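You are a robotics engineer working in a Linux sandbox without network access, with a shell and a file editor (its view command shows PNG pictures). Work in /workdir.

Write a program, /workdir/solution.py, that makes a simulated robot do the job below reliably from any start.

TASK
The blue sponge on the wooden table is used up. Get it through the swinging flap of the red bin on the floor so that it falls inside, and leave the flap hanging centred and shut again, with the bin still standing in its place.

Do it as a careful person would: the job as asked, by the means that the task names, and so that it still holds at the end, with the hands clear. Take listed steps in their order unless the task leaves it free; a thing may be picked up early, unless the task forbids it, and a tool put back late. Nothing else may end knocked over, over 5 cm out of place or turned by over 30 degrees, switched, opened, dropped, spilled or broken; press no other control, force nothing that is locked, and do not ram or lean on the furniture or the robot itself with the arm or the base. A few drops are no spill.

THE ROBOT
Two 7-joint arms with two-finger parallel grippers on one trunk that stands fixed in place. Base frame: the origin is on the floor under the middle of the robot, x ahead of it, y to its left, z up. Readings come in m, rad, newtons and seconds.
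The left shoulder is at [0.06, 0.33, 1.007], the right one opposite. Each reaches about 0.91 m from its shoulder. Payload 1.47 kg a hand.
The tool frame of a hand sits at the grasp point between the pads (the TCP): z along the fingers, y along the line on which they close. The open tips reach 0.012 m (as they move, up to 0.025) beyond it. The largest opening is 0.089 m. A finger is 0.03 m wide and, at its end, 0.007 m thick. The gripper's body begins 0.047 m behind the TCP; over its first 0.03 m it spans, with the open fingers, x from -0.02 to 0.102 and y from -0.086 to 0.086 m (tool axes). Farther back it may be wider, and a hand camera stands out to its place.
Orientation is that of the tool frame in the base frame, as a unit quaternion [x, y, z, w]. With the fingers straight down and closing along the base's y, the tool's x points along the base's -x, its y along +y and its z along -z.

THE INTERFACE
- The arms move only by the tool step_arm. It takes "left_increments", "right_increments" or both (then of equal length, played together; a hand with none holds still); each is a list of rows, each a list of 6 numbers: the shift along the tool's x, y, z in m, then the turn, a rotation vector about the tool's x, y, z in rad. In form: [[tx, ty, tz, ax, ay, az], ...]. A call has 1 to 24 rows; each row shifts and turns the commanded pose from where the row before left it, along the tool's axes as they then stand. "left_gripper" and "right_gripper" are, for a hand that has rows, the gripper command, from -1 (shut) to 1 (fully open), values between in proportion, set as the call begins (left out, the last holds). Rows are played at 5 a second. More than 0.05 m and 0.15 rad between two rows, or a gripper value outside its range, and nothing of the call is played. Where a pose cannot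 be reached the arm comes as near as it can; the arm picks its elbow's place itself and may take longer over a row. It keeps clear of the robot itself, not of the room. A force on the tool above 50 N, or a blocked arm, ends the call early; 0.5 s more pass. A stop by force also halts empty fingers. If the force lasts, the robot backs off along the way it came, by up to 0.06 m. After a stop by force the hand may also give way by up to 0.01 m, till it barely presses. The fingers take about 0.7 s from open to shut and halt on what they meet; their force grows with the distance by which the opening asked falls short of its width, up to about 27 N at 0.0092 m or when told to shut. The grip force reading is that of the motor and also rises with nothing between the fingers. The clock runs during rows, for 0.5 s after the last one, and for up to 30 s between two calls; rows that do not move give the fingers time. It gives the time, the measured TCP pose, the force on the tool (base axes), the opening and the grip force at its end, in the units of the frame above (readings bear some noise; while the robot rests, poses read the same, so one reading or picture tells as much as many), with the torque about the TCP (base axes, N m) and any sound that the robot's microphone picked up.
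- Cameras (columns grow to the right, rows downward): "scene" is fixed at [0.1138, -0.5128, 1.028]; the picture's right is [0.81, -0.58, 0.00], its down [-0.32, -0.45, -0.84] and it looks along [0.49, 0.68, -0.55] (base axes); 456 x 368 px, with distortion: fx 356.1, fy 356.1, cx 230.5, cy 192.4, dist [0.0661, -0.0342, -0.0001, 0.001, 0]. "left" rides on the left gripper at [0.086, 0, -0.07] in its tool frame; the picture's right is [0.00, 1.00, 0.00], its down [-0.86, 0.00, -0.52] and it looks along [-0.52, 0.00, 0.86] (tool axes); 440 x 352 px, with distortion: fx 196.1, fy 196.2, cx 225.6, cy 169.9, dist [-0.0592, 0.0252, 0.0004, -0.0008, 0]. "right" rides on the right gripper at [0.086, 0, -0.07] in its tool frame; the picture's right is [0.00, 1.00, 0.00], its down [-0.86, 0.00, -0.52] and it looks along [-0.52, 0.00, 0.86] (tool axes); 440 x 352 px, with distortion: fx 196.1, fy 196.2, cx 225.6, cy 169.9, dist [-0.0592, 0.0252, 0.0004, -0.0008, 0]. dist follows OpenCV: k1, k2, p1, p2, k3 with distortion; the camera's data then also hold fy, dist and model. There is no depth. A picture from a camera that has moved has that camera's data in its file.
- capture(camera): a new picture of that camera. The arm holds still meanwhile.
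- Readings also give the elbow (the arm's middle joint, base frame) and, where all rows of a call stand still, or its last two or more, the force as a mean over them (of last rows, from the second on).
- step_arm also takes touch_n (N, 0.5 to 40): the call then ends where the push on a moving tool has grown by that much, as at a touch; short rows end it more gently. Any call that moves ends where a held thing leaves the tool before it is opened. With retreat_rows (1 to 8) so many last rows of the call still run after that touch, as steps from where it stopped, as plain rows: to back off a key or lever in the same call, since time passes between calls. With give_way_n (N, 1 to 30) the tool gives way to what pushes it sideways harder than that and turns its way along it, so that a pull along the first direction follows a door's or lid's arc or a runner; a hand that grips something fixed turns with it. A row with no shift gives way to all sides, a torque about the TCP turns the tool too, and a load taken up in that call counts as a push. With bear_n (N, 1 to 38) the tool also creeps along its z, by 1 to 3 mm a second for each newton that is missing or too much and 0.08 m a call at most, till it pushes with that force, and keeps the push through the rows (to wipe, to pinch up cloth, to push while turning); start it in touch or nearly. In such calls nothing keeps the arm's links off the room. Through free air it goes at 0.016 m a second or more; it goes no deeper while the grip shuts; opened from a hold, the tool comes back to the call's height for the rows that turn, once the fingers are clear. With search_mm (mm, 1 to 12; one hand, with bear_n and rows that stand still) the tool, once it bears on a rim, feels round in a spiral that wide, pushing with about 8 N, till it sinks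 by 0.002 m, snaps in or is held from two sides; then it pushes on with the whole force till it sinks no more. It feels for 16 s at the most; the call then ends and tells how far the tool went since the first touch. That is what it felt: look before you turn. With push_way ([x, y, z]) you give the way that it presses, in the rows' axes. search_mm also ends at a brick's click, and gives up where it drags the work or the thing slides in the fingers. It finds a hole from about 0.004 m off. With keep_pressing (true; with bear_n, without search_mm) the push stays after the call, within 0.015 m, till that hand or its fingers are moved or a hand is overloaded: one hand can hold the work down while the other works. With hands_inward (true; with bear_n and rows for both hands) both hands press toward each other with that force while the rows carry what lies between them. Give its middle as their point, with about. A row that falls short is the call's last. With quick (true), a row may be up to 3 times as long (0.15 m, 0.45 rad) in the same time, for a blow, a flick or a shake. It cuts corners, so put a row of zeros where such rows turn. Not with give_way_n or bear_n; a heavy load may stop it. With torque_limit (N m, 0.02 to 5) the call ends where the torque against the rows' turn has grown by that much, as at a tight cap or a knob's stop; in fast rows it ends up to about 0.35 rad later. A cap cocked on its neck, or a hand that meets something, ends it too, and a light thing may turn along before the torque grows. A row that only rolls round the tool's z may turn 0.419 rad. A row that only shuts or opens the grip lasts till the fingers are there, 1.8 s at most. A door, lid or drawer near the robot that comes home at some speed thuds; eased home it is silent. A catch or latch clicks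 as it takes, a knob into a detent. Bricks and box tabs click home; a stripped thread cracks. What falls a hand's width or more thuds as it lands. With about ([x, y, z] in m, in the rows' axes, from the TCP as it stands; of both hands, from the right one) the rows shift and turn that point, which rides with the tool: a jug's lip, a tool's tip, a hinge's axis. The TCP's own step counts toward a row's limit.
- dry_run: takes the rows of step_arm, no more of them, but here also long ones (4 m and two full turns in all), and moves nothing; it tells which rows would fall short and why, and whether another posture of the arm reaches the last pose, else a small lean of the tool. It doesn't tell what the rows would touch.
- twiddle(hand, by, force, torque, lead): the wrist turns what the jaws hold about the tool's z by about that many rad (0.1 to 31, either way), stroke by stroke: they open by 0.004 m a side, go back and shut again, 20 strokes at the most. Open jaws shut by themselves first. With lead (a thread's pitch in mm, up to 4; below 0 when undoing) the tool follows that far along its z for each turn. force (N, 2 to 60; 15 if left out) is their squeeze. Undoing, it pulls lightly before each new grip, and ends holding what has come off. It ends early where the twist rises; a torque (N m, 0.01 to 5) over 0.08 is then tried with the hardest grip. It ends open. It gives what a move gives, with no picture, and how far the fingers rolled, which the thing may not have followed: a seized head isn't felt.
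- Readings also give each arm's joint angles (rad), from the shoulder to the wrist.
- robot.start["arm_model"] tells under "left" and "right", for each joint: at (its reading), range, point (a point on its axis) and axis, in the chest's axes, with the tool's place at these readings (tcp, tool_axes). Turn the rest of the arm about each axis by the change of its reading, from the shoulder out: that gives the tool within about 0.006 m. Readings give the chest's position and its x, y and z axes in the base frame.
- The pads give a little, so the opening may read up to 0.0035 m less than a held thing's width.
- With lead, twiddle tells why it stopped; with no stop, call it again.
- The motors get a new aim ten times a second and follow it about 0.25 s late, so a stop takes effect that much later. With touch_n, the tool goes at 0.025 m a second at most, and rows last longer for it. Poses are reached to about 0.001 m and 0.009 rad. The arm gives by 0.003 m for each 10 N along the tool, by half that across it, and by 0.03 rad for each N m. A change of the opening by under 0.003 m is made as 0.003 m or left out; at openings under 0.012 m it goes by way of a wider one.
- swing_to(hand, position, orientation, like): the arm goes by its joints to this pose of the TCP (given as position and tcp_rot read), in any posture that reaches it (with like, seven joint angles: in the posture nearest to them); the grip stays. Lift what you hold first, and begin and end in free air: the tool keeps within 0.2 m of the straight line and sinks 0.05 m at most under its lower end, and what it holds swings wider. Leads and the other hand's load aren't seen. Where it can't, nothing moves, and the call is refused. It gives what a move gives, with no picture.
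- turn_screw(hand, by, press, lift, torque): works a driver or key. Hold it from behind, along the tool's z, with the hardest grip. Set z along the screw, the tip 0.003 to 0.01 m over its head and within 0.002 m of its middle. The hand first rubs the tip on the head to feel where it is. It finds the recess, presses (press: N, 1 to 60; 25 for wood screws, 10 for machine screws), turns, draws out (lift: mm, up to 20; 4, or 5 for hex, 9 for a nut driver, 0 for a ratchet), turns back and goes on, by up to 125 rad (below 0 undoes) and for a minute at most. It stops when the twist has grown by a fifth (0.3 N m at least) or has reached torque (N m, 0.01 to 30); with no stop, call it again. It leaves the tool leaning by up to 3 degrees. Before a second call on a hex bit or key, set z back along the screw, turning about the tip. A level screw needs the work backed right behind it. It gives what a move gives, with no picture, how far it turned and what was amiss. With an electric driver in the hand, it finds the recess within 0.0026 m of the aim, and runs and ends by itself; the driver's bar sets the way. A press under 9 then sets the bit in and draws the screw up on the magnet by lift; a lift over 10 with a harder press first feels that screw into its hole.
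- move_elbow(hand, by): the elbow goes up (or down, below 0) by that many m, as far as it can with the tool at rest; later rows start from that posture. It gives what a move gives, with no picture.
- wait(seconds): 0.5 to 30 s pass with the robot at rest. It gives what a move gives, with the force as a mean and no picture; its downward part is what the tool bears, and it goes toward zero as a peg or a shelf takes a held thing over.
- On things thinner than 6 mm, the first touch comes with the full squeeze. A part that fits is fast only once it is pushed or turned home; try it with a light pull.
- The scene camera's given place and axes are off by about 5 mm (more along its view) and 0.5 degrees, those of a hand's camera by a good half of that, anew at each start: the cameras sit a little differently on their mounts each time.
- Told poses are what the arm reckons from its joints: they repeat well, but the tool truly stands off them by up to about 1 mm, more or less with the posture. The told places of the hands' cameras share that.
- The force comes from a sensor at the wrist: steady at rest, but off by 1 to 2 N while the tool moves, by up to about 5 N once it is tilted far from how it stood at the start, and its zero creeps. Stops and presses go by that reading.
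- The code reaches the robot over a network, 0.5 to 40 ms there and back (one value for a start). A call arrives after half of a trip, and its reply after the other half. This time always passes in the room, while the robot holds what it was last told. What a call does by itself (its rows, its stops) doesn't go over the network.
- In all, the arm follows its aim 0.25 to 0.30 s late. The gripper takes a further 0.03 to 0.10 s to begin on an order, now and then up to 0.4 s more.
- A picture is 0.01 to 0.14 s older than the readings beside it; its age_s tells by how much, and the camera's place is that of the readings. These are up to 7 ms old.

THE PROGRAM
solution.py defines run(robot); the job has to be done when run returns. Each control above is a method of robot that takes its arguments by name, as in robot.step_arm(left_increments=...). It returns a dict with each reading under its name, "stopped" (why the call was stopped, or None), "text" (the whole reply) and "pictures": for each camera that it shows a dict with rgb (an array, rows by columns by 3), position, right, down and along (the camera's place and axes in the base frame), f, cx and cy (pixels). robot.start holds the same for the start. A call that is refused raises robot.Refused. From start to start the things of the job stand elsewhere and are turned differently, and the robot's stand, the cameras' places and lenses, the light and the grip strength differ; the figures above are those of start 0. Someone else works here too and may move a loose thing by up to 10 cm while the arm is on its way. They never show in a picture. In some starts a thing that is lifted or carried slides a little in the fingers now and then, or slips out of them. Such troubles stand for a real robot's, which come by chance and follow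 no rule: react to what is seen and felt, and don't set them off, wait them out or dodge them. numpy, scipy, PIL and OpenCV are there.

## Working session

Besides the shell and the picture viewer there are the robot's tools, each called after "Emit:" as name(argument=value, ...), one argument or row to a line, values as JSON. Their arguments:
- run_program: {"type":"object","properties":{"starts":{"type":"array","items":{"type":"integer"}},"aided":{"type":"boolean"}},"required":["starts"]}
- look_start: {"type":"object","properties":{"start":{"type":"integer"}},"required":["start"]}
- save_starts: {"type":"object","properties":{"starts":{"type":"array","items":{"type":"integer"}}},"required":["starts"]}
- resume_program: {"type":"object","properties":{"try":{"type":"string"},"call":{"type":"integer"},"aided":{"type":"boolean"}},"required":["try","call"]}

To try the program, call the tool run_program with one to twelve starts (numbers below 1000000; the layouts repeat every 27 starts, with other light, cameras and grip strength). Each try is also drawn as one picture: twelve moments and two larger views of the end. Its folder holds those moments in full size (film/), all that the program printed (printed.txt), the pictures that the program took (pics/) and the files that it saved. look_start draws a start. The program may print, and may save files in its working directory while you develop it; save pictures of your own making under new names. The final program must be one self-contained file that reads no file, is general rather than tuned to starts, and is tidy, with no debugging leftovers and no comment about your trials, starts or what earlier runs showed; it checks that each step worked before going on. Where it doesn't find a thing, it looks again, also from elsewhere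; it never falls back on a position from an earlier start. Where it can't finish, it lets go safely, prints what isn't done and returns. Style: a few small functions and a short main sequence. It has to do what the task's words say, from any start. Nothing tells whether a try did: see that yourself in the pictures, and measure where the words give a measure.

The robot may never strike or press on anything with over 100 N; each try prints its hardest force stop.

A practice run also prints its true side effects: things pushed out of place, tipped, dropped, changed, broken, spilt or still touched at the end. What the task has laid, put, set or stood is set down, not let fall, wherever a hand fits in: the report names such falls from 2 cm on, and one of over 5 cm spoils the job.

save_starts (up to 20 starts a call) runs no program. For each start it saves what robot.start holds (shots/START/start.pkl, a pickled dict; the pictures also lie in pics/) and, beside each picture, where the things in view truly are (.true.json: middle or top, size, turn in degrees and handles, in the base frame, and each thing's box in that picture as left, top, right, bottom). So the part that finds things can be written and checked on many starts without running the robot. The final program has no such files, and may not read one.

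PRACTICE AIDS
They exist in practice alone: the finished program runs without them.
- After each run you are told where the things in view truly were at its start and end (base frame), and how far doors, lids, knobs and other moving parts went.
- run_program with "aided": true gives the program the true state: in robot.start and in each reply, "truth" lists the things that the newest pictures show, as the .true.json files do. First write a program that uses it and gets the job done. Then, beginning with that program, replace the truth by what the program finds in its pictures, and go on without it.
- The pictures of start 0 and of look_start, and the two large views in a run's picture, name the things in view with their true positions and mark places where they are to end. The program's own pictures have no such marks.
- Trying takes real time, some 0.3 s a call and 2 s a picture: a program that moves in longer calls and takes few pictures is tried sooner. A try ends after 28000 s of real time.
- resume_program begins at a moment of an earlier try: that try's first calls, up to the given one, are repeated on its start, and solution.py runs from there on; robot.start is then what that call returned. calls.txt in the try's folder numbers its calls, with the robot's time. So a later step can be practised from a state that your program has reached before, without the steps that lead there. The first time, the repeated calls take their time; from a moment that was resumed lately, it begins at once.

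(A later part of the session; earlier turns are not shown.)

```bash
cd /workdir/dev; ls; wc -l p*.py; cat build.sh; cat p0_head.py p1_see.py
```

```text
aided_steps.py
base.py
binP.pkl
build.sh
e1.py
e2.py
e3.py
e4.py
e5.py
e6.py
final.py
fit.py
fsel.py
geo.py
keys.py
kin.py
ls.py
mont.py
p0_head.py
p1_see.py
p2_plan.py
p3_move.py
p4_job.py
p8_faults.py
p9_debug.py
res.py
scene0.png
scene1.png
scene2.png
sheet.py
showlog.py
t1.py
t10.py
t11.py
t12.py
t13.py
t14.py
t15.py
t16.py
t17.py
t2.py
t3.py
t4.py
t5.py
t6.py
t7.py
t8.py
t9.py
tp.py
tv.py
v.png
v1.png
   85 p0_head.py
  203 p1_see.py
  361 p2_plan.py
   92 p3_move.py
  212 p4_job.py
   62 p8_faults.py
   52 p9_debug.py
 1067 total
#!/bin/sh
cd /workdir/dev
python - <<'P'
open('final.py','w').write('\n\n\n'.join(open(f).read().strip('\n') for f in 'p0_head.py p1_see.py p2_plan.py p3_move.py p4_job.py'.split())+'\n')
P
cat final.py $@ > ../solution.py
python -m pyflakes final.py 2>/dev/null || python -m py_compile ../solution.py
"""Put the used blue sponge into the red swing-top bin and centre its flap again.

The flap has a friction hinge, so an empty hand pushes it open, the sponge is let
go in the gap, and the flap's raised half is pushed back until it hangs centred.
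"""
from collections import namedtuple
from itertools import product

import cv2
import numpy as np
from scipy.interpolate import interp1d
from scipy.ndimage import map_coordinates
from scipy.spatial import cKDTree
from scipy.spatial.transform import Rotation

HANDS = ("left", "right")
UP = np.array([0.0, 0.0, 1.0])
RANDOM = np.random.default_rng(0)
OPEN = 0.089                              # widest opening of the fingers
TIP_REACH = 0.025                         # shut fingertips beyond the TCP
TABLE_Z = 0.82                            # height of the table top
SPONGE = np.array([0.097, 0.062, 0.035])  # length, width, thickness
PIVOT_Z = 0.484                           # height of the flap's hinge
FLAP_STOP = np.radians(62)                # the flap swings so far either way
FLAP_WIDE = np.radians(58)                # and is opened so far


class GiveUp(Exception):
    """A step could not be done."""


# ---------------------------------------------------------------- shapes

def unit(v):
    return v / np.linalg.norm(v, axis=-1, keepdims=True)


def other_hand(hand):
    return HANDS[1 - HANDS.index(hand)]


def apply(matrices, vectors):
    return (matrices @ vectors[..., None])[..., 0]


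def turn(axis, angle):
    """Rotation matrices about a unit axis."""
    cross, angle = np.cross(np.eye(3), axis), np.asarray(angle)[..., None, None]
    return np.eye(3) + np.sin(angle) * cross + (1 - np.cos(angle)) * (cross @ cross)


def to_base(points, place):
    """Points of a thing that stands at place = (x, y, yaw, ...), in the base frame."""
    return points @ turn(UP, place[2]).T + [place[0], place[1], 0]


def to_local(points, place):
    return (points - [place[0], place[1], 0]) @ turn(UP, place[2])


def same_place(a, b, slack):
    """Whether two places agree within slack (m); half a turn makes no difference."""
    return np.linalg.norm(a[:2] - b[:2]) < slack and abs(np.sin(a[2] - b[2])) < 0.09


def corners(low, high):
    return np.array(list(product(*zip(low, high))), float)


def dome(v):
    """Height of the shut flap over its pivot, at v to the side of it."""
    s = (v / 0.109) ** 2
    return 0.0038 - 0.0806 * s * (0.525 + 0.958 * s - 0.483 * s * s)


def swung(points, angle):
    """Points of the flap (along, across, over the pivot) in the bin's frame."""
    return points @ turn([1, 0, 0], angle).T + PIVOT_Z * UP


Sponge = namedtuple("Sponge", "place size")


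def sponge_shape(place, size):
    return to_base(corners((-0.5, -0.5, 0), (0.5, 0.5, 1)) * size + TABLE_Z * UP, place)


# ---------------------------------------------------------------- seeing

# hues: the range of a thing's hue, with soft ends; mix: the channel that shows its edges.
Colour = namedtuple("Colour", "hues mix")
RED = Colour((-30, -15, 16, 27), (1, -1, 0))
WOOD = Colour((17, 24, 36, 44), (1, -1, 0))
BLUE = Colour((160, 185, 240, 260), (-1, 0, 1))
Fit = namedtuple("Fit", "support share values")


class View:
    """A picture without distortion. A camera error is a shift and a turn in its own axes."""

    def __init__(self, picture):
        self.lens = np.array([[picture["f"], 0, picture["cx"]],
                              [0, picture.get("fy", picture["f"]), picture["cy"]], [0, 0, 1]])
        rgb = cv2.undistort(picture["rgb"], self.lens, np.array(picture.get("dist", [0.0] * 5)))
        self.rgb = cv2.GaussianBlur(rgb.astype(np.float32), (0, 0), 0.8)
        self.eye = np.array(picture["position"])
        self.axes = np.array([picture["right"], picture["down"], picture["along"]])

    def project(self, points, error=np.zeros(6)):
        seen = ((points - self.eye) @ self.axes.T - error[:3]) @ cv2.Rodrigues(error[3:])[0] @ self.lens.T
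        return seen[..., :2] / np.maximum(seen[..., 2:], 1e-3)

    def likeness(self, colour):
        """How much each pixel has this colour, from 0 to 1."""
        hue, saturation, value = cv2.split(cv2.cvtColor(self.rgb, cv2.COLOR_RGB2HSV))
        hue = (hue + 60) % 360 - 60
        return np.interp(hue, colour.hues, (0, 1, 1, 0)) * (saturation > 0.22) * (value > 12)

    def outline(self, parts, error):
        """Spots on the outline of convex parts, as blends of their vertices, and its normals there."""
        vertices = np.vstack(parts)
        pixels, depth = self.project(vertices, error), (vertices - self.eye) @ self.axes[2]
        firsts = np.cumsum([0] + [len(part) for part in parts])
        hulls = [a + cv2.convexHull(pixels[a:b].astype(np.float32), returnPoints=False)[:, 0]
                 for a, b in zip(firsts, firsts[1:])]
        a, b = np.concatenate(hulls), np.concatenate([np.roll(hull, -1) for hull in hulls])
        normals = (pixels[b] - pixels[a]) @ [[0, -1], [1, 0]]
        counts = np.clip(np.linalg.norm(normals, axis=1) / 2.5, 1, 200).astype(int)
        side = np.repeat(np.arange(len(a)), counts)
        t = np.concatenate([(np.arange(n) + 0.5) / n for n in counts])
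        t = (t * depth[a[side]] / (t * depth[a[side]] + (1 - t) * depth[b[side]]))[:, None]
        blends = (1 - t) * np.eye(len(vertices))[a[side]] + t * np.eye(len(vertices))[b[side]]
        spots, normals = self.project(blends @ vertices, error), unit(normals + 1e-9)
        beyond = (spots + 0.3 * normals[side]) @ normals.T - (pixels[a] * normals).sum(1)
        starts = np.cumsum([0] + [len(hull) for hull in hulls[:-1]])
        shown = (np.maximum.reduceat(beyond, starts, axis=1) > 0).all(1)
        shown &= ((spots > 4) & (spots < np.array(self.rgb.shape[1::-1]) - 5)).all(1)
        shown &= (depth[a[side]] > 0.02) & (depth[b[side]] > 0.02)
        return blends[shown], spots[shown], normals[side][shown]

    def edges(self, colour, parts, error, reach):
        """For spots on the outline: where the colour really ends, and whether it does within reach."""
        blends, spots, normals = self.outline(parts, error)
        steps = np.arange(-reach - 1, reach + 1.1, 0.5)
        x, y = np.moveaxis(spots[:, None] + steps[:, None] * normals[:, None], -1, 0)
        profile = map_coordinates(self.rgb @ colour.mix, [y, x], order=1, mode="nearest")
        fall = profile[:, :-4] - profile[:, 4:]
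        peak = fall[:, 1:-1].argmax(1)
        before, top, after = (fall[np.arange(len(fall)), peak + i] for i in range(3))
        offset = steps[peak + 3] + 0.25 * (before - after) / np.minimum(before - 2 * top + after, -1e-6)
        found = (top > 4) & (top >= np.maximum(before, after))
        return blends, spots + (found * offset)[:, None] * normals, normals, found


def fit_outline(views, colour, shape, guess, spread, reaches=(8, 5, 3, 2)):
    """Adjusts guess, and each camera's error, till the outline of shape(guess) lies on edges."""
    n = len(guess)
    start = np.r_[guess, np.zeros(6 * len(views))]
    spread = np.r_[spread, np.tile(np.repeat([0.003, 0.005], 3), len(views))]

    def unpack(change):
        values = start + change * spread
        return shape(values[:n]), values[n:].reshape(-1, 6)

    def misses(change):
        parts, errors = unpack(change)
        return np.concatenate([((view.project(blends @ np.vstack(parts), error) - pixels) * normals).sum(1)
                               for view, error, (blends, pixels, normals, _) in zip(views, errors, edges)])

    change, identity = np.zeros(len(start)), np.eye(len(start))
    for reach in reaches:
        parts, errors = unpack(change)
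        edges = [view.edges(colour, parts, error, reach) for view, error in zip(views, errors)]
        found, miss = np.concatenate([edge[3] for edge in edges]), misses(change)
        J = np.array([misses(change + 1e-3 * step) - miss for step in identity]) * 1e3
        for _ in range(4):
            weighted = J * found / (1 + (4 * miss / reach) ** 2)
            step = -np.linalg.solve(weighted @ J.T + 2 * identity, weighted @ miss + 2 * change)
            change, miss = change + step, miss + step @ J
    agreeing = (found * np.exp(-miss ** 2)).sum()
    return Fit(agreeing - 0.3 * len(miss), agreeing / max(len(miss), 60), (start + change * spread)[:n])


def best_fit(views, colour, shape, guesses, spread, reaches=(10, 6, 4, 3, 2)):
    """The best supported fit from these guesses and from shaken copies of the best so far."""
    fits = [fit_outline(views, colour, shape, guess, spread, reaches) for guess in guesses]
    for _ in range(8):
        guess = max(fits, key=lambda fit: fit.support).values + RANDOM.normal(0, spread) / 2
        fits.append(fit_outline(views, colour, shape, guess, spread, reaches[1:]))
    return max(fits, key=lambda fit: fit.support)


def likeliest(views, colour, points, weights, xs, ys, yaws):
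    """For each yaw the place on a grid where the weighted points show most of the colour."""
    grid, places = np.array(list(product(xs, ys, [0]))), []
    maps = [np.pad(view.likeness(colour), 1) for view in views]
    for yaw in yaws:
        score = 0
        for view, likeness in zip(views, maps):
            pixels = view.project(grid[:, None] + points @ turn(UP, yaw).T) + 1.5
            x, y = np.clip(pixels, 0, np.array(likeness.shape[::-1]) - 1).astype(int).T
            score = score + weights @ likeness[y, x]
        places.append((score.max(), *grid[score.argmax(), :2], yaw))
    return np.array(sorted(places, reverse=True))[:, 1:]


def rounded(half_length, half_width, radius, z):
    t = np.linspace(0, np.pi / 2, 4)
    quarter = np.c_[half_length + radius * (np.cos(t) - 1), half_width + radius * (np.sin(t) - 1), z + 0 * t]
    return np.vstack([quarter * [i, j, 1] for i in (1, -1) for j in (1, -1)])


def bin_parts():
    """Body, skirt and the two end arches in the bin's frame; the flap from its pivot."""
    s = np.linspace(-1, 1, 21)
    height = 0.494 - 0.099 * s ** 2 * (0.3 + 1.3 * s ** 2 - 0.6 * s ** 4)
    arch = np.vstack([np.c_[u + 0 * s, 0.118 * s, height] for u in (0.138, 0.155)])
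    flap = np.vstack([np.c_[u + 0 * s, 0.109 * s, dome(0.109 * s)] for u in (-0.13, 0.13)])
    return [np.r_[rounded(0.129, 0.099, 0.038, 0), rounded(0.152, 0.124, 0.044, 0.39)],
            np.r_[rounded(0.16, 0.13, 0.044, 0.364), rounded(0.16, 0.13, 0.044, 0.393)],
            arch, arch * [-1, 1, 1]], flap


BIN_FRAME, FLAP = bin_parts()


def bin_shape(place):
    return [to_base(part, place) for part in (*BIN_FRAME, swung(FLAP, place[3]))]


def see_table(views):
    """Place (x, y, yaw) of the table's near corner, or None."""
    points = np.array([(*spot, TABLE_Z) for inset in (0.02, -0.03) for along in np.linspace(0.02, 0.4, 8)
                       for spot in ((along, inset), (inset, along))])
    guesses = likeliest(views, WOOD, points, np.repeat([1, -1], 16), np.arange(0, 1, 0.02),
                        np.arange(-0.3, 0.7, 0.02), np.radians(np.arange(-72, 73, 6)))
    top = corners((0, 0, TABLE_Z - 0.04), (0.56, 0.6, TABLE_Z))
    fit = best_fit(views, WOOD, lambda place: [to_base(top, place)], guesses[:4], (0.03, 0.03, 0.1))
    return fit.values if fit.share > 0.25 else None


def see_bin(views, known=None):
    """Place (x, y, yaw, flap angle) of the bin, or None. The flap shows only from close by."""
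    points = np.vstack([part[::4] for part in bin_shape(np.zeros(4))]) * [0.9, 0.9, 0.98]
    yaws = np.radians(np.arange(0, 180, 20)) if known is None else known[2] + np.array([-0.3, 0, 0.3])
    places = likeliest(views, RED, points, np.ones(len(points)), np.arange(0.15, 1, 0.012),
                       np.arange(-0.6, 0.6, 0.012), yaws)
    if known is None:
        guesses = np.c_[places, 0 * yaws]
    else:
        angles = np.radians(np.arange(-56, 57, 14))
        guesses = [known, (*places[0], known[3]), *((*known[:3], angle) for angle in angles)]
    fit = best_fit(views, RED, bin_shape, guesses, (0.03, 0.03, 0.2, 0.2))
    return fit.values if fit.share > 0.33 else None


def see_sponge(views, table):
    """The sponge on the table, on whichever face it lies, or None."""
    top = to_base(corners((0, 0, 0), (0.56, 0.6, 0)), table)
    xs, ys = (np.arange(c.min(), c.max(), 0.008) for c in top.T[:2])
    fits = []
    for size in (SPONGE, SPONGE[[0, 2, 1]], SPONGE[[1, 2, 0]]):
        box = sponge_shape(np.zeros(3), size)
        points = np.vstack([box.mean(0) + share * (box - box.mean(0)) for share in (0.45, 0.9)])
        guesses = likeliest(views, BLUE, points, np.ones(16), xs, ys, np.radians(np.arange(0, 180, 30)))
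        fits.append((best_fit(views, BLUE, lambda place: [sponge_shape(place, size)], guesses[:3],
                              (0.02, 0.02, 0.5), (36, 24, 12, 6, 3)), size))
    fit, size = max(fits, key=lambda pair: pair[0].support)
    return Sponge(fit.values, size) if fit.share > 0.4 else None


def sponge_in_place(view, sponge):
    fit = fit_outline([view], BLUE, lambda place: [sponge_shape(place, sponge.size)], sponge.place,
                      (0.005, 0.005, 0.05), (24, 12, 6, 3))
    return fit.share > 0.5 and same_place(fit.values, sponge.place, 0.008)


def bin_in_place(view, place):
    fit = fit_outline([view], RED, bin_shape, place, (0.005, 0.005, 0.02, 0.03), (10, 6, 4, 3))
    return fit.share > 0.3 and same_place(fit.values, place, 0.008)


def see_lodged(view, place):
    """Where along the bin's top the sponge lies on it, or None if it doesn't."""
    grid = np.array(list(product(np.arange(-0.15, 0.15, 0.005), np.arange(-0.13, 0.13, 0.005), [0.43])))
    x, y = view.project(to_base(grid, place)).T
    blue = map_coordinates(view.likeness(BLUE), [y, x], order=0) > 0.5
    return grid[blue, 0].mean() if blue.sum() * 0.005 ** 2 > SPONGE[0] * SPONGE[1] / 2 else None
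```

```bash
cd /workdir/dev; cat p2_plan.py
```

```text
# ---------------------------------------------------------------- arms and obstacles

# Boxes (low corner, high corner, rounding in plan). The furniture is given from the
# table's near corner, with x toward the wall and y along the table's front.
FURNITURE = [
    ((0, 0, 0.778), (0.56, 1.0, 0.814), 0),          # table top
    ((0.025, 0.025, 0.72), (0.535, 1.0, 0.78), 0),   # apron
    ((0.02, 0.02, 0), (0.075, 0.075, 0.78), 0),      # front leg
    ((0.485, 0.02, 0), (0.54, 0.075, 0.78), 0),      # back leg
    ((0.05, 0.45, 0.8), (0.56, 1.0, 0.92), 0),       # tools on the table
    ((0.60, -2, 0), (1, 2, 3), 0),                   # wall
    ((0.35, -0.59, 0), (0.35, -0.59, 0.62), 0.2),    # drum
    ((0.14, -0.65, 0.6), (0.39, -0.52, 0.97), 0),    # pump and crank
    ((0.05, -0.9, 0.5), (0.3, -0.65, 0.97), 0),      # hose
]
ROBOT_STAND = [((-0.2, -0.48, 0.67), (0.17, 0.48, 0.75), 0), ((0, 0, 0), (0, 0, 0.7), 0.09),
               ((0.06, 0.33, 0.7), (0.06, 0.33, 1.06), 0.08)]
BIN_WALLS = [((0, 0.11, 0), (0.16, 0.13, 0.408), 0), ((0.136, 0, 0), (0.16, 0.13, 0.408), 0)]

# Balls round the right arm's links, from the shoulder, with all joints at zero:
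# (joint that carries it, x, y, z, radius).
LINK_BALLS = np.array([
    (2, 0, 0, 0.16, 0.052), (2, 0, 0.01, 0.23, 0.055), (2, 0.04, 0.035, 0.285, 0.055),
    (3, 0.052, -0.015, 0.293, 0.052), (3, 0.052, -0.065, 0.293, 0.052),
    (3, -0.02, -0.065, 0.375, 0.052), (3, -0.025, 0, 0.385, 0.052),
    (3, -0.025, -0.06, 0.45, 0.052), (3, -0.025, 0, 0.455, 0.05), (3, 0.015, -0.07, 0.335, 0.045),
    (4, -0.025, -0.01, 0.51, 0.048), (4, -0.025, -0.05, 0.57, 0.04),
    (5, -0.025, -0.046, 0.636, 0.05), (5, -0.025, 0.015, 0.636, 0.05),
    (5, -0.065, 0.01, 0.64, 0.048), (5, -0.1, 0, 0.635, 0.05), (5, -0.101, 0, 0.69, 0.045)])
JOINT_LOW = np.array([-2.0, -1.4, -2.4, 0.6, -2.7, -1.4, -2.95])
JOINT_HIGH = np.array([2.4, 1.95, 2.4, 2.75, 2.7, 1.8, 2.95])
PARKED = np.array([-0.5, -0.8, 0, 2.3, 0, 1.2, 0])
LOOKOUTS = [PARKED, np.array([-0.2, -0.3, 0, 1.7, 0, 1.1, 0]), PARKED + [0, 0, 0, 0, 0, 0, 1.5]]
CAMERA = np.array([0.086, 0, -0.07])
# Edges of the shut fingers, from the middle of their tips.
FINGERTIPS = np.array([(x, y * half, z) for x in (-0.015, 0, 0.015) for y in (-1, 0, 1)
                       for half, z in ((0.007, 0), (0.013, -0.012), (0.013, -0.035))])
AMPLE = 0.03  # more clearance than this is no better


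def hand_balls(opening, loaded):
    """The hand as balls (x, y, z, radius) in the tool frame, the fingers' eight first."""
    y, spread = opening / 2, opening / OPEN
    z = TIP_REACH - 0.013 * spread ** 2
    half = [(-0.009, y + 0.004, z - 0.006, 0.006), (0.009, y + 0.004, z - 0.006, 0.006),
            (-0.007, y + 0.006, z - 0.022, 0.009), (0.007, y + 0.006, z - 0.022, 0.009),
            (0, y + 0.011, z - 0.045, 0.013),
            (0, 0.047 + 0.028 * spread, -0.048 - 0.022 * spread, 0.012),
            (0, 0.033, -0.068, 0.027), (0, 0.025, -0.103, 0.034), (0, 0.018, -0.135, 0.038),
            (0, 0.048, -0.168, 0.016)]
    middle = [(0, 0, -0.068, 0.027), (0, 0, -0.17, 0.041), (-0.04, 0, -0.103, 0.028),
              (0.092, 0, -0.078, 0.025), (0.06, 0, -0.11, 0.014)]
    load = [(x, 0, 0.015, 0.045) for x in (-0.025, 0.025)] if loaded else []
    return np.array([(a, b * s, c, r) for a, b, c, r in half for s in (1, -1)] + middle + load)


class Arm:
    """Kinematics of one arm, for whole batches of postures q."""

    def __init__(self, start, hand):
        model, chest = start["arm_model"][hand], np.array(start["chest position"])
        self.hand, self.at = hand, np.array(model["at"])
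        self.posture = np.array(start[f"{hand}_joint angles"])
        self.axes, self.pivots = unit(np.array(model["axis"])), model["point"] + chest
        self.tcp, self.tool_axes = model["tcp"] + chest, np.array(model["tool_axes"]).T
        self.carriers = LINK_BALLS[:, 0].astype(int)
        R, shift = (a[self.carriers] for a in self.frames(np.zeros(7)))
        at_zero = LINK_BALLS[:, 1:4] * [1, -np.sign(self.pivots[0, 1]), 1] + self.pivots[0]
        self.link_points = apply(np.swapaxes(R, -1, -2), at_zero - shift)

    def frames(self, q):
        R, shift, frames = np.eye(3), np.zeros(3), []
        for i, (axis, pivot) in enumerate(zip(self.axes, self.pivots)):
            joint = turn(axis, q[..., i] - self.at[i])
            shift = shift + apply(R, pivot - joint @ pivot)
            R = R @ joint
            frames.append((R, shift))
        return np.stack([f[0] for f in frames], -3), np.stack([f[1] for f in frames], -2)

    def tool(self, q, frames=None):
        R, shift = frames or self.frames(q)
        return R[..., 6, :, :] @ self.tcp + shift[..., 6, :], R[..., 6, :, :] @ self.tool_axes

    def balls(self, q, opening=0.0, loaded=False):
        """Centres and radii of balls round hand and links."""
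        R, shift = frames = self.frames(q)
        p, tool = self.tool(q, frames)
        hand = hand_balls(opening, loaded)
        links = apply(R[..., self.carriers, :, :], self.link_points) + shift[..., self.carriers, :]
        centres = np.concatenate([p[..., None, :] + hand[:, :3] @ np.swapaxes(tool, -1, -2), links], -2)
        return centres, np.r_[hand[:, 3], LINK_BALLS[:, 4]]

    def reach(self, q, aim, tool=None, steps=5):
        """Least joint change, as the robot makes it, that puts the TCP at aim.

        aim may be a function of the tool's axes; these stay free unless tool is given.
        Gives the postures and by how much they miss.
        """
        for step in range(steps + 1):
            R, shift = frames = self.frames(q)
            p, now = self.tool(q, frames)
            miss = (aim(now) if callable(aim) else aim) - p
            axes = apply(R, self.axes)
            J = np.cross(axes, p[:, None] - apply(R, self.pivots) - shift)
            if tool is not None:
                twist = Rotation.from_matrix(tool @ np.swapaxes(now, -1, -2)).as_rotvec()
                miss, J = np.c_[miss, 0.3 * twist], np.concatenate([J, 0.3 * axes], -1)
            if step == steps:
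                return q, np.linalg.norm(miss, axis=1)
            damped = np.swapaxes(J, 1, 2) @ J + 5e-5 * np.eye(J.shape[2])
            change = (J @ np.linalg.solve(damped, miss[..., None]))[..., 0]
            change /= np.maximum(np.abs(change).max(1, keepdims=True) / 0.5, 1)
            q = np.clip(q + change, JOINT_LOW, JOINT_HIGH)


def box_distance(points, boxes):
    nearest = np.inf
    x, y, z = np.moveaxis(points, -1, 0)
    for low, high, rounding in boxes:
        dx, dy, dz = (np.maximum(np.maximum(a - c, c - b), 0) for a, b, c in zip(low, high, (x, y, z)))
        flat = np.maximum(np.sqrt(dx * dx + dy * dy) - rounding, 0)
        nearest = np.minimum(nearest, flat * flat + dz * dz)
    return np.sqrt(nearest)


def bin_distances(points, place, flap):
    """Distances to the bin's fixed parts and to its flap, both domes taken as arcs."""
    local = to_local(points, place)
    u, v, w = np.abs(local[..., 0]), local[..., 1], local[..., 2] - PIVOT_Z
    arch = np.hypot(np.maximum(np.hypot(v, w + 0.11) - 0.121, 0),
                    np.maximum(np.abs(u - 0.147) - 0.011, 0))
    frame = np.minimum(arch, box_distance(np.abs(local), BIN_WALLS))
    cos, sin = np.cos(flap), np.sin(flap)
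    v, w = np.abs(v * cos + w * sin), w * cos - v * sin + 0.109
    shell = np.where(np.arctan2(v, w) < 1.28, np.hypot(v, w) - 0.113, np.hypot(v - 0.109, w - 0.033))
    return frame, np.hypot(shell, np.maximum(u - 0.13, 0))


class Room:
    """The arms, and where table and bin stand: (x, y, yaw), the bin's with the flap's angle."""

    def __init__(self, start, table=None, bin_place=None):
        self.arms = {hand: Arm(start, hand) for hand in HANDS}
        self.table, self.bin = table, bin_place

    def margin(self, hand, q, opening=0.0, loaded=False, flap=None, touching=None, other=PARKED):
        """Room to spare (m) in these postures; below zero a posture won't do."""
        centres, radii = self.arms[hand].balls(q, opening, loaded)
        angle = np.asarray(self.bin[3] if flap is None else flap)[..., None]
        frame, shell = (2 * (d - radii - 0.004) for d in bin_distances(centres, self.bin, angle))
        furniture = box_distance(to_local(centres, self.table), FURNITURE) - radii - 0.01
        if touching:
            {"flap": shell, "table": furniture}[touching][..., :8] = AMPLE
        stand = box_distance(np.abs(centres), ROBOT_STAND) - radii - 0.01
        stand[..., -len(LINK_BALLS):3 - len(LINK_BALLS)] = AMPLE
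        second, second_radii = self.arms[other_hand(hand)].balls(other)
        apart = cKDTree(second).query(centres, distance_upper_bound=0.2)[0] - radii - 0.08
        return np.minimum(np.min([furniture, stand, frame, shell, apart], axis=(0, -1)), AMPLE)


# ---------------------------------------------------------------- planning

Plan = namedtuple("Plan", "score hand path")
FAILS = -25


def worth(margin, path, miss=0.0):
    """Score of paths by their least margin, joint ends included; under FAILS they won't do."""
    ends = 0.06 * np.minimum(path - JOINT_LOW, JOINT_HIGH - path).min((1, 2))
    jumps = 0.1 * (0.9 - np.abs(np.diff(path, axis=1, prepend=path[:, :1])).max((1, 2)))
    least = np.min([margin, ends + 1e-4, jumps], axis=0)
    margin = np.where(miss < 0.001, least, np.minimum(margin, 0) - miss)
    return np.where(margin > 0, np.log(np.abs(margin) + 0.002), FAILS - 10 + 100 * margin)


def search(arm, judge, low=(), high=(), count=500, rounds=9):
    """Evolves a posture and further numbers between low and high for the best path.

    judge gives scores and paths for a batch of postures and of such numbers.
    Of equally good paths, one that begins near the arm's present posture wins.
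    """
    low, high = np.r_[JOINT_LOW, low], np.r_[JOINT_HIGH, high]
    genes = RANDOM.uniform(low, high, (3 * count, len(low)))
    genes[:, :7] = RANDOM.normal([0.4, 0.8, 0, 1.4, 0, 0.3, 0], [0.4, 0.4, 0.8, 0.5, 0.9, 0.5, 1.6],
                                 (3 * count, 7))
    genes[:count // 5, :7] = arm.posture
    for spread in np.geomspace(0.12, 0.012, rounds):
        genes = np.clip(genes, low, high)
        scores, paths = judge(genes[:, :7], *genes[:, 7:].T)
        order = np.argsort(0.1 * np.linalg.norm(paths[:, 0] - arm.posture, axis=1) - scores)
        genes[:, :7] = paths[:, paths.shape[1] // 2]
        best = genes[order[:count // 12]]
        noise = spread * (high - low) * RANDOM.normal(size=(count, len(low))) * RANDOM.random((count, 1))
        genes = np.r_[best, best[RANDOM.integers(len(best), size=count)] + noise]
    return Plan(scores[order[0]], arm.hand, paths[order[0]])


def best_of(plans):
    return max(plans, key=lambda plan: plan.score)


def plan_push(room, hand, start, end):
    """Shut fingertips come to one spot of the flap, follow it from start to end and leave.

    The path has two postures of approach, five in touch and two of retreat.
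    """
    arm, side = room.arms[hand], np.sign(start - end)
    angles = np.linspace(start, end, 5)
    stages = [(start, 0.015, 0.05), (start, 0.015, 0), *((a, 0, 0) for a in angles),
              (end, 0.015, 0), (end, 0.015, 0.07)]

    def judge(q, along, across):
        across = side * across
        slope = (dome(across + 0.001) - dome(across - 0.001)) / 0.002
        spot = np.c_[along, across, dome(across)]
        normal = unit(np.c_[0 * slope, -slope, 1 + 0 * slope])
        levers = []

        def aim(tool, angle, off, back):
            axes = turn(UP, room.bin[2]) @ turn([1, 0, 0], angle)
            n, tangent = normal @ axes.T, np.cross(normal, [1, 0, 0]) @ axes.T
            tips = FINGERTIPS @ np.swapaxes(tool, 1, 2)
            aside = apply(tips, tangent)
            height = apply(tips, n) + aside ** 2 / 0.2
            levers.append(side * (across + aside[np.arange(len(n)), height.argmin(1)]))
            touch = to_base(swung(spot, angle), room.bin) + (off - height.min(1))[:, None] * n
            return touch - TIP_REACH * tool[:, :, 2] + back * unit(UP - tool[:, :, 2])

        path, miss, lever = np.zeros((len(q), len(stages), 7)), 0, np.inf
        for i, seed in [(4, None), (3, 4), (2, 3), (1, 2), (0, 1), (5, 4), (6, 5), (7, 6), (8, 7)]:
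            path[:, i], missed = arm.reach(q if seed is None else path[:, seed],
                                           lambda tool: aim(tool, *stages[i]), steps=3 if seed else 8)
            miss, lever = np.maximum(miss, missed), np.minimum(lever, levers[-1])
        margin = room.margin(hand, path, flap=[s[0] for s in stages], touching="flap").min(1)
        return worth(margin, path, miss) + 2 * np.log(np.clip(lever, 0.005, 0.06) / 0.06), path

    return search(arm, judge, (-0.11, 0.025), (0.11, 0.068))


def plan_drop(room, hand, held, flap):
    """The sponge (corners in the tool frame) comes down into the middle of the gap."""
    arm, side = room.arms[hand], -np.sign(flap)
    v = side * np.linspace(0, 0.109, 20)
    inner, outer = (side * swung(np.c_[0 * v, v, dome(v)], flap)[:, 1]).max() + 0.002, 0.111

    def extent(tool):
        body = held @ np.swapaxes(turn(UP, -room.bin[2]) @ tool, 1, 2)
        return body.min(1), body.max(1)

    def judge(q, along, bottom):
        def aim(tool):
            low, high = extent(tool)
            middle = np.c_[along, 0 * along + side * (inner + outer) / 2] - (low + high)[:, :2] / 2
            return to_base(np.c_[middle, bottom - low[:, 2]], room.bin)

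        q, miss = arm.reach(q, aim, steps=8)
        p, tool = arm.tool(q)
        path = [q]
        for rise in (0.04, 0.09):
            q, missed = arm.reach(q, p + rise * UP, tool)
            path, miss = [q] + path, np.maximum(miss, missed)
        path = np.stack(path, 1)
        margin = np.minimum(room.margin(hand, path, 0.055, flap=flap).min(1),
                            room.margin(hand, path, OPEN, flap=flap).min(1))
        margin = np.minimum(margin, room.margin(hand, path[:, 0], 0.055, True, flap))
        size = np.subtract(*extent(tool)[::-1])
        play = np.minimum(outer - inner - size[:, 1], 0.22 - 2 * np.abs(along) - size[:, 0]) / 2
        fit = 150 * np.minimum(play, 0.013) - 12 * (bottom - 0.4) - 2
        return worth(np.minimum(margin, 3 * (play + 0.004)), path, miss) + fit, path

    return search(arm, judge, (-0.07, 0.385), (0.07, 0.5))


def plan_poke(room, hand, along):
    """Shut fingertips go down through the gap, as deep as the hand fits."""
    arm = room.arms[hand]
    spot = to_base(np.array([along, -0.073 * np.sign(room.bin[3]), 0]), room.bin)

    def judge(q, bottom):
        path, miss = [], 0
        for height in (bottom, bottom + 0.05, 0.47, 0.53):
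            tips = spot + np.outer(height, UP)
            q, missed = arm.reach(q, lambda tool: tips - TIP_REACH * tool[:, :, 2], steps=8)
            path, miss = [q] + path, np.maximum(miss, missed)
        path = np.stack(path, 1)
        return worth(room.margin(hand, path).min(1), path, miss) - 60 * (bottom - 0.33), path

    return search(arm, judge, (0.33,), (0.42,))


def plan_grasp(room, hand, sponge):
    """Open fingers come round the sponge: from above its middle if that is within reach."""
    arm = room.arms[hand]
    length = turn(UP, sponge.place[2])[:, 0]

    def judge(q, tilt, twist, shift):
        tilt, shift = np.maximum(tilt, 0), np.maximum(shift, 0)
        twist = twist * shift / 0.05
        ahead = length * np.sign(length[:2] @ (sponge.place[:2] - arm.pivots[0, :2]))
        closing = turn(UP, twist) @ np.cross(ahead, UP)
        z = np.sin(tilt)[:, None] * np.cross(UP, closing) - np.cos(tilt)[:, None] * UP
        closing = closing * np.where(np.abs(q[:, 6:]) < 1.6, 1, -1)
        tool = np.stack([np.cross(closing, z), closing, z], -1)
        height = np.maximum(0.005 + 0.022 * np.cos(tilt) + 0.012 * np.sin(tilt), sponge.size[2] - 0.015)
        p = np.c_[sponge.place[:2] - np.outer(shift, ahead[:2]), TABLE_Z + height]
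        path, miss = [], 0
        for back in (0, 0.05, 0.11):
            q, missed = arm.reach(q, p + back * unit(UP - z), tool, steps=5 if path else 12)
            path, miss = [q] + path, np.maximum(miss, missed)
        path = np.stack(path, 1)
        margin = room.margin(hand, path, OPEN, touching="table").min(1)
        return worth(np.minimum(margin, 0.012), path, miss) - 2 * tilt - 120 * shift - np.abs(twist), path

    return search(arm, judge, (-0.3, -0.35, -0.03), (1.3, 0.35, sponge.size[0] / 2 + 0.008))


def plan_look(room, hand, flap, **state):
    """A posture from which the hand's camera has the flap in outline: an open one, across the gap."""
    arm = room.arms[hand]
    top = to_base(corners((-0.15, -0.12, 0.41), (0.15, 0.12, 0.41))[::2], room.bin)

    def judge(q):
        p, tool = arm.tool(q)
        eye = p + tool @ CAMERA
        u, v, w = (to_local(eye, room.bin) - [0, 0, PIVOT_Z - 0.11]).T
        v, away = -np.sign(flap) * v if abs(flap) > 0.2 else np.abs(v), np.hypot(v, w)
        grazes = np.arctan2(v, w) - np.arccos(np.minimum(0.113 / away, 1))
        askew = np.linalg.norm(unit(top.mean(0) - eye) - tool @ [-0.25, 0, 0.97], axis=1)
        rays = eye[:, None, None] + np.linspace(0, 1, 12)[:, None, None] * (top - eye[:, None])[:, None]
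        hidden = (box_distance(to_local(rays, room.table), FURNITURE[:4]) < 0.015).any(1).sum(1)
        flaws = np.square([(grazes + 0.65) / 0.15, (away - 0.42) / 0.08, u / 0.2, askew / 0.2]).sum(0)
        margin = room.margin(hand, np.stack([q] * 3, 1), flap=[-FLAP_STOP, 0, FLAP_STOP], **state).min(1)
        return worth(margin, q[:, None]) - np.log1p(flaws + hidden), q[:, None]

    return search(arm, judge, rounds=12)


def plan_route(room, hand, goal, **state):
    """Postures between which the joints can turn evenly without touching anything."""
    arm = room.arms[hand]
    start, state["other"] = arm.posture, room.arms[other_hand(hand)].posture
    share = np.linspace(0, 1, 14)[:, None]
    wanted = np.interp(np.arange(28), (0, 4, 23, 27), (room.margin(hand, start, **state) - 0.003, 0.025,
                                                      0.025, room.margin(hand, goal, **state) - 0.003))

    def judge(via):
        postures = np.concatenate([start + share * (via - start)[:, None],
                                   via[:, None] + share * (goal - via)[:, None]], 1)
        margin = room.margin(hand, postures, **state)
        lack = np.maximum(wanted - margin, 0).max(1)
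        blocked = (margin < np.minimum(wanted, 0)).any(1)
        way = np.linalg.norm(np.diff(arm.tool(postures)[0], axis=1), axis=2).sum(1)
        turns = np.linalg.norm(via - start, axis=1) + np.linalg.norm(goal - via, axis=1)
        return (FAILS - 10) * blocked - 150 * lack - way - 0.3 * turns, via[:, None]

    middle = (start + goal) / 2
    direct = Plan(judge(middle[None])[0][0], hand, middle[None])
    plan = best_of([direct, search(arm, judge, count=120, rounds=7)])
    return plan._replace(path=np.array([start, plan.path[0], goal]))
```

```bash
cd /workdir/dev; cat p3_move.py p4_job.py
```

```text
# ---------------------------------------------------------------- moving

class Body:
    """The robot's controls, its newest readings and what is known of the room."""

    def __init__(self, robot):
        self.robot, self.now = robot, robot.start
        self.room = Room(robot.start)
        self.asked = dict.fromkeys(HANDS, OPEN)
        self.working_hand = None

    def call(self, control, **arguments):
        """Runs a control; false if it was stopped."""
        self.now = getattr(self.robot, control)(**arguments)
        for hand, arm in self.room.arms.items():
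            arm.posture = np.array(self.now[f"{hand}_joint angles"])
        return not self.now["stopped"]

    def view(self, camera):
        self.call("wait", seconds=0.5)
        return View(self.robot.capture(camera=camera)["pictures"][camera])

    def pose(self, hand):
        tool = Rotation.from_quat(self.now[f"{hand}_tcp_rot"]).as_matrix()
        return np.array(self.now[f"{hand}_position"]), tool

    def holds(self, hand):
        return self.now[f"{hand}_grip_width"] > self.asked[hand] + 0.0015

    def state(self, hand):
        return {"opening": self.now[f"{hand}_grip_width"], "loaded": self.holds(hand)}

    def grip(self, hand, opening):
        if opening != self.asked[hand]:
            self.asked[hand] = opening
            rows = {f"{hand}_increments": [[0.0] * 6] * 5, f"{hand}_gripper": 2 * opening / OPEN - 1}
            self.call("step_arm", **rows)

    def glide(self, hand, poses, step=0.03, **options):
        """Straight moves through poses, step m to the row; false if stopped on the way."""
        rows, (p, tool) = [], self.pose(hand)
        for next_p, next_tool in poses:
            twist = Rotation.from_matrix(tool.T @ next_tool).as_rotvec()
            n = int(max(np.linalg.norm(next_p - p), np.linalg.norm(twist) / 4) / step) + 1
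            for k in range(n):
                axes = tool @ Rotation.from_rotvec(twist * k / n).as_matrix()
                rows.append((np.r_[(next_p - p) @ axes, twist] / n).tolist())
            p, tool = next_p, next_tool
        return all(self.call("step_arm", **{f"{hand}_increments": rows[i:i + 24]}, **options)
                   for i in range(0, len(rows), 24))

    def shift(self, hand, by, **options):
        p, tool = self.pose(hand)
        return self.glide(hand, [(p + by, tool)], **options)

    def follow(self, hand, postures, **options):
        return self.glide(hand, map(self.room.arms[hand].tool, postures), **options)

    def turn_joints(self, hand, goal):
        """Turns the joints evenly to a posture; false if stopped."""
        arm = self.room.arms[hand]
        for q in np.linspace(arm.posture, goal, int(np.abs(goal - arm.posture).max() / 0.7) + 2)[1:]:
            p, tool = arm.tool(q)
            try:
                arrived = self.call("swing_to", hand=hand, position=p.tolist(), like=q.tolist(),
                                    orientation=Rotation.from_matrix(tool).as_quat().tolist())
            except self.robot.Refused:
                arrived = self.follow(hand, np.linspace(arm.posture, q, 5)[1:])
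            if not arrived:
                return False
        return True

    def swing(self, hand, goal):
        """Brings an arm to a posture, round what is in the way."""
        for _ in range(2):
            if np.abs(self.room.arms[hand].posture - goal).max() < 0.02:
                return
            route = plan_route(self.room, hand, goal, **self.state(hand))
            if route.score > FAILS and all(self.turn_joints(hand, q) for q in route.path[1:]):
                return
        raise GiveUp(f"the {hand} arm finds no free way")

    def go_to(self, plan):
        """Brings the arm to the beginning of a plan, with the other arm out of the way."""
        if plan.score < FAILS:
            raise GiveUp("neither arm can work there")
        self.working_hand, other = plan.hand, other_hand(plan.hand)
        if np.abs(self.room.arms[other].posture - PARKED).max() > 0.2:
            self.swing(other, PARKED)
        self.swing(plan.hand, plan.path[0])


# ---------------------------------------------------------------- the job

def views_from(body, lookout, move):
    for hand in HANDS:
        move(hand, lookout)
    return [body.view(camera) for camera in (*HANDS, "scene")]


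def survey(body):
    """Raises the hands clear of all furniture and finds table and bin; gives the views."""
    for hand in HANDS:
        body.grip(hand, 0)
        if not body.shift(hand, (1.08 - body.pose(hand)[0][2]) * UP):
            raise GiveUp(f"the {hand} hand can't be raised")
    views = [body.view(hand) for hand in HANDS]
    for lookout in LOOKOUTS:
        views += views_from(body, lookout, body.turn_joints)
        table, bin_place = see_table(views), see_bin(views)
        if table is not None and bin_place is not None:
            body.room.table, body.room.bin = table, np.r_[bin_place[:3], 0]
            return views
    raise GiveUp("the table or the bin is not to be seen")


def find_sponge(body):
    for lookout in LOOKOUTS:
        sponge = see_sponge(views_from(body, lookout, body.swing), body.room.table)
        if sponge:
            return sponge
    raise GiveUp("the sponge is not to be seen on the table")


def look_at_bin(body):
    """Measures the flap's angle from close by and refines the bin's place; gives the view."""
    room, first = body.room, body.working_hand
    for hand in (first, other_hand(first), first):
        body.go_to(plan_look(room, hand, room.bin[3], **body.state(hand)))
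        view = body.view(hand)
        place = see_bin([view], room.bin)
        if place is not None:
            if same_place(place, room.bin, 0.018):
                place[:3] = 0.75 * room.bin[:3] + 0.25 * place[:3]
            room.bin = place
            return view
    raise GiveUp("the bin is not to be seen")


def choose_side(room, sponge):
    """The open angle that suits pushing, dropping and shutting best, and the hand to open with."""
    carrier = best_of(plan_grasp(room, hand, sponge) for hand in HANDS).hand
    held, choices = corners(-SPONGE / 2, SPONGE / 2) + [0, 0, 0.01], []
    for angle in (FLAP_WIDE, -FLAP_WIDE):
        opening = best_of(plan_push(room, hand, 0, angle) for hand in HANDS)
        shutting = best_of(plan_push(room, hand, angle, 0) for hand in HANDS)
        plans = opening, shutting, plan_drop(room, carrier, held, angle), plan_look(room, opening.hand, angle)
        choices.append((sum(plan.score for plan in plans), angle, opening.hand))
    return max(choices)[1:]


def stroke(body, plan, start, end, aim):
    """Does a push that was planned from start to end as far as aim, the last bit slowly."""
    angles, side, touching = np.linspace(start, end, 5), np.sign(start - end), plan.path[2:7]
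    near, last = interp1d(angles, touching, axis=0, fill_value="extrapolate")([aim + 0.1 * side, aim])
    body.grip(plan.hand, 0)
    body.go_to(plan)
    if body.follow(plan.hand, [plan.path[1], *touching[side * (angles - aim) > 0.11], near],
                   step=0.005, touch_n=8):
        body.follow(plan.hand, [last], step=0.001, touch_n=8)
    body.call("wait", seconds=0.5)
    body.follow(plan.hand, body.room.arms[plan.hand].posture + plan.path[7:] - plan.path[6])
    body.room.bin = np.r_[body.room.bin[:3], aim]


def swing_flap(body, goal, slack, short=0.0):
    """Pushes the flap till it is seen within slack of goal; a first push stops short."""
    room, side, aim, planned_for = body.room, 0, goal, body.room.bin
    for _ in range(10):
        error = room.bin[3] - goal
        if abs(error) < slack:
            return
        plan_holds = np.sign(error) == side and same_place(room.bin, planned_for, 0.012)
        if plan_holds and abs(aim - error - goal) < 0.3:
            aim -= error
        else:
            side, planned_for = np.sign(error), room.bin
            start, aim = goal + side * max(abs(error), 0.2), goal + side * short
            plan = best_of(plan_push(room, hand, start, goal) for hand in HANDS)
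        stroke(body, plan, start, goal, aim)
        look_at_bin(body)
    raise GiveUp(f"the flap stays at {abs(np.degrees(room.bin[3])):.0f} degrees")


def reach_for(body, sponge):
    """Brings open fingers round the sponge, looking on the way; gives the plan and the sponge."""
    for slack in np.linspace(0.005, 0.01, 8):
        plan = best_of(plan_grasp(body.room, hand, sponge) for hand in HANDS)
        body.go_to(plan)
        body.grip(plan.hand, OPEN)
        seen = see_sponge([body.view(plan.hand)], body.room.table)
        if seen and same_place(seen.place, sponge.place, slack) and all(seen.size == sponge.size):
            if all(body.follow(plan.hand, [q], touch_n=6) and sponge_in_place(body.view(plan.hand), seen)
                   for q in plan.path[1:]):
                return plan, seen
            body.follow(plan.hand, plan.path[:1])
        sponge = seen or find_sponge(body)
    raise GiveUp("the fingers don't get round the sponge")


def draw_closer(body, hand, way):
    """Slides the sponge over the table by the end that lies between the fingers."""
    body.grip(hand, 0)
    body.shift(hand, way + 0.003 * UP, step=0.01)
    body.grip(hand, OPEN)
    body.shift(hand, 0.08 * unit(UP - body.pose(hand)[1][:, 2]))


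def pick_up(body, sponge):
    """Lifts the sponge by its middle; gives the plan and its corners in the tool frame."""
    room = body.room
    for _ in range(6):
        plan, sponge = reach_for(body, sponge)
        hand, (p, tool) = plan.hand, body.pose(plan.hand)
        nearest = np.clip(to_local(room.arms[hand].pivots[0], room.table), (0.07, 0.07, 0), (0.3, 0.3, 0))
        way = to_base(nearest, room.table) - [*sponge.place[:2], 0]
        if np.linalg.norm(p[:2] - sponge.place[:2]) > 0.025 and np.linalg.norm(way) > 0.03:
            way *= min(1, 0.12 / np.linalg.norm(way))
            draw_closer(body, hand, way)
            sponge = sponge._replace(place=sponge.place + way)
            continue
        body.grip(hand, 0.4 * sponge.size[1])
        body.follow(hand, plan.path[1::-1], step=0.015)
        if body.holds(hand):
            return plan, (sponge_shape(*sponge) - p) @ tool
    raise GiveUp("the sponge can't be lifted")


def let_fall(body, hand, held):
    """Lowers the sponge into the gap and lets go; false if it slips out before or doesn't go in."""
    room, confirmed = body.room, False
    for _ in range(3):
        plan, planned_for = plan_drop(room, hand, held, room.bin[3]), room.bin
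        body.go_to(plan)
        if not body.holds(hand):
            break
        if confirmed or bin_in_place(body.view(hand), room.bin):
            if body.follow(hand, plan.path[1:], touch_n=6) or not body.holds(hand):
                body.grip(hand, OPEN)
                body.follow(hand, plan.path[1::-1])
                body.grip(hand, 0)
                return True
            body.follow(hand, plan.path[:1])
        look_at_bin(body)
        confirmed = same_place(room.bin, planned_for, 0.01)
    return False


def put_back(body, grasp):
    body.go_to(grasp)
    body.follow(grasp.hand, grasp.path[1:], touch_n=4)
    body.grip(grasp.hand, OPEN)
    body.follow(grasp.hand, grasp.path[1::-1])


def throw_away(body, sponge, wide):
    """Opens the flap and carries the sponge through; after a mishap it begins anew from the table."""
    for _ in range(4):
        swing_flap(body, wide, slack=np.radians(6))
        grasp, held = pick_up(body, sponge)
        try:
            if let_fall(body, grasp.hand, held):
                return
        finally:
            if body.holds(grasp.hand):
                put_back(body, grasp)
        sponge = find_sponge(body)
    raise GiveUp("it doesn't get into the gap")


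def clear_gap(body):
    """Looks at the gap and pokes the sponge through if it is lodged there."""
    for _ in range(4):
        along = see_lodged(look_at_bin(body), body.room.bin)
        if along is None:
            return
        plan = best_of(plan_poke(body.room, hand, np.clip(along, -0.09, 0.09)) for hand in HANDS)
        body.grip(plan.hand, 0)
        body.go_to(plan)
        body.follow(plan.hand, plan.path[1:], touch_n=15)
        body.follow(plan.hand, plan.path[1::-1])
    raise GiveUp("the sponge is lodged on top of the bin")


def run(robot):
    body = Body(robot)
    try:
        sponge = see_sponge(survey(body), body.room.table) or find_sponge(body)
        wide, body.working_hand = choose_side(body.room, sponge)
        look_at_bin(body)
    except GiveUp as why:
        print(f"Nothing is done: {why}.")
        return
    try:
        throw_away(body, sponge, wide)
    except GiveUp as why:
        print(f"The sponge is not known to be in the bin: {why}.")
    try:
        clear_gap(body)
        swing_flap(body, 0, slack=np.radians(1.5), short=np.radians(3))
    except GiveUp as why:
        print(f"The flap is not shut: {why}.")
```

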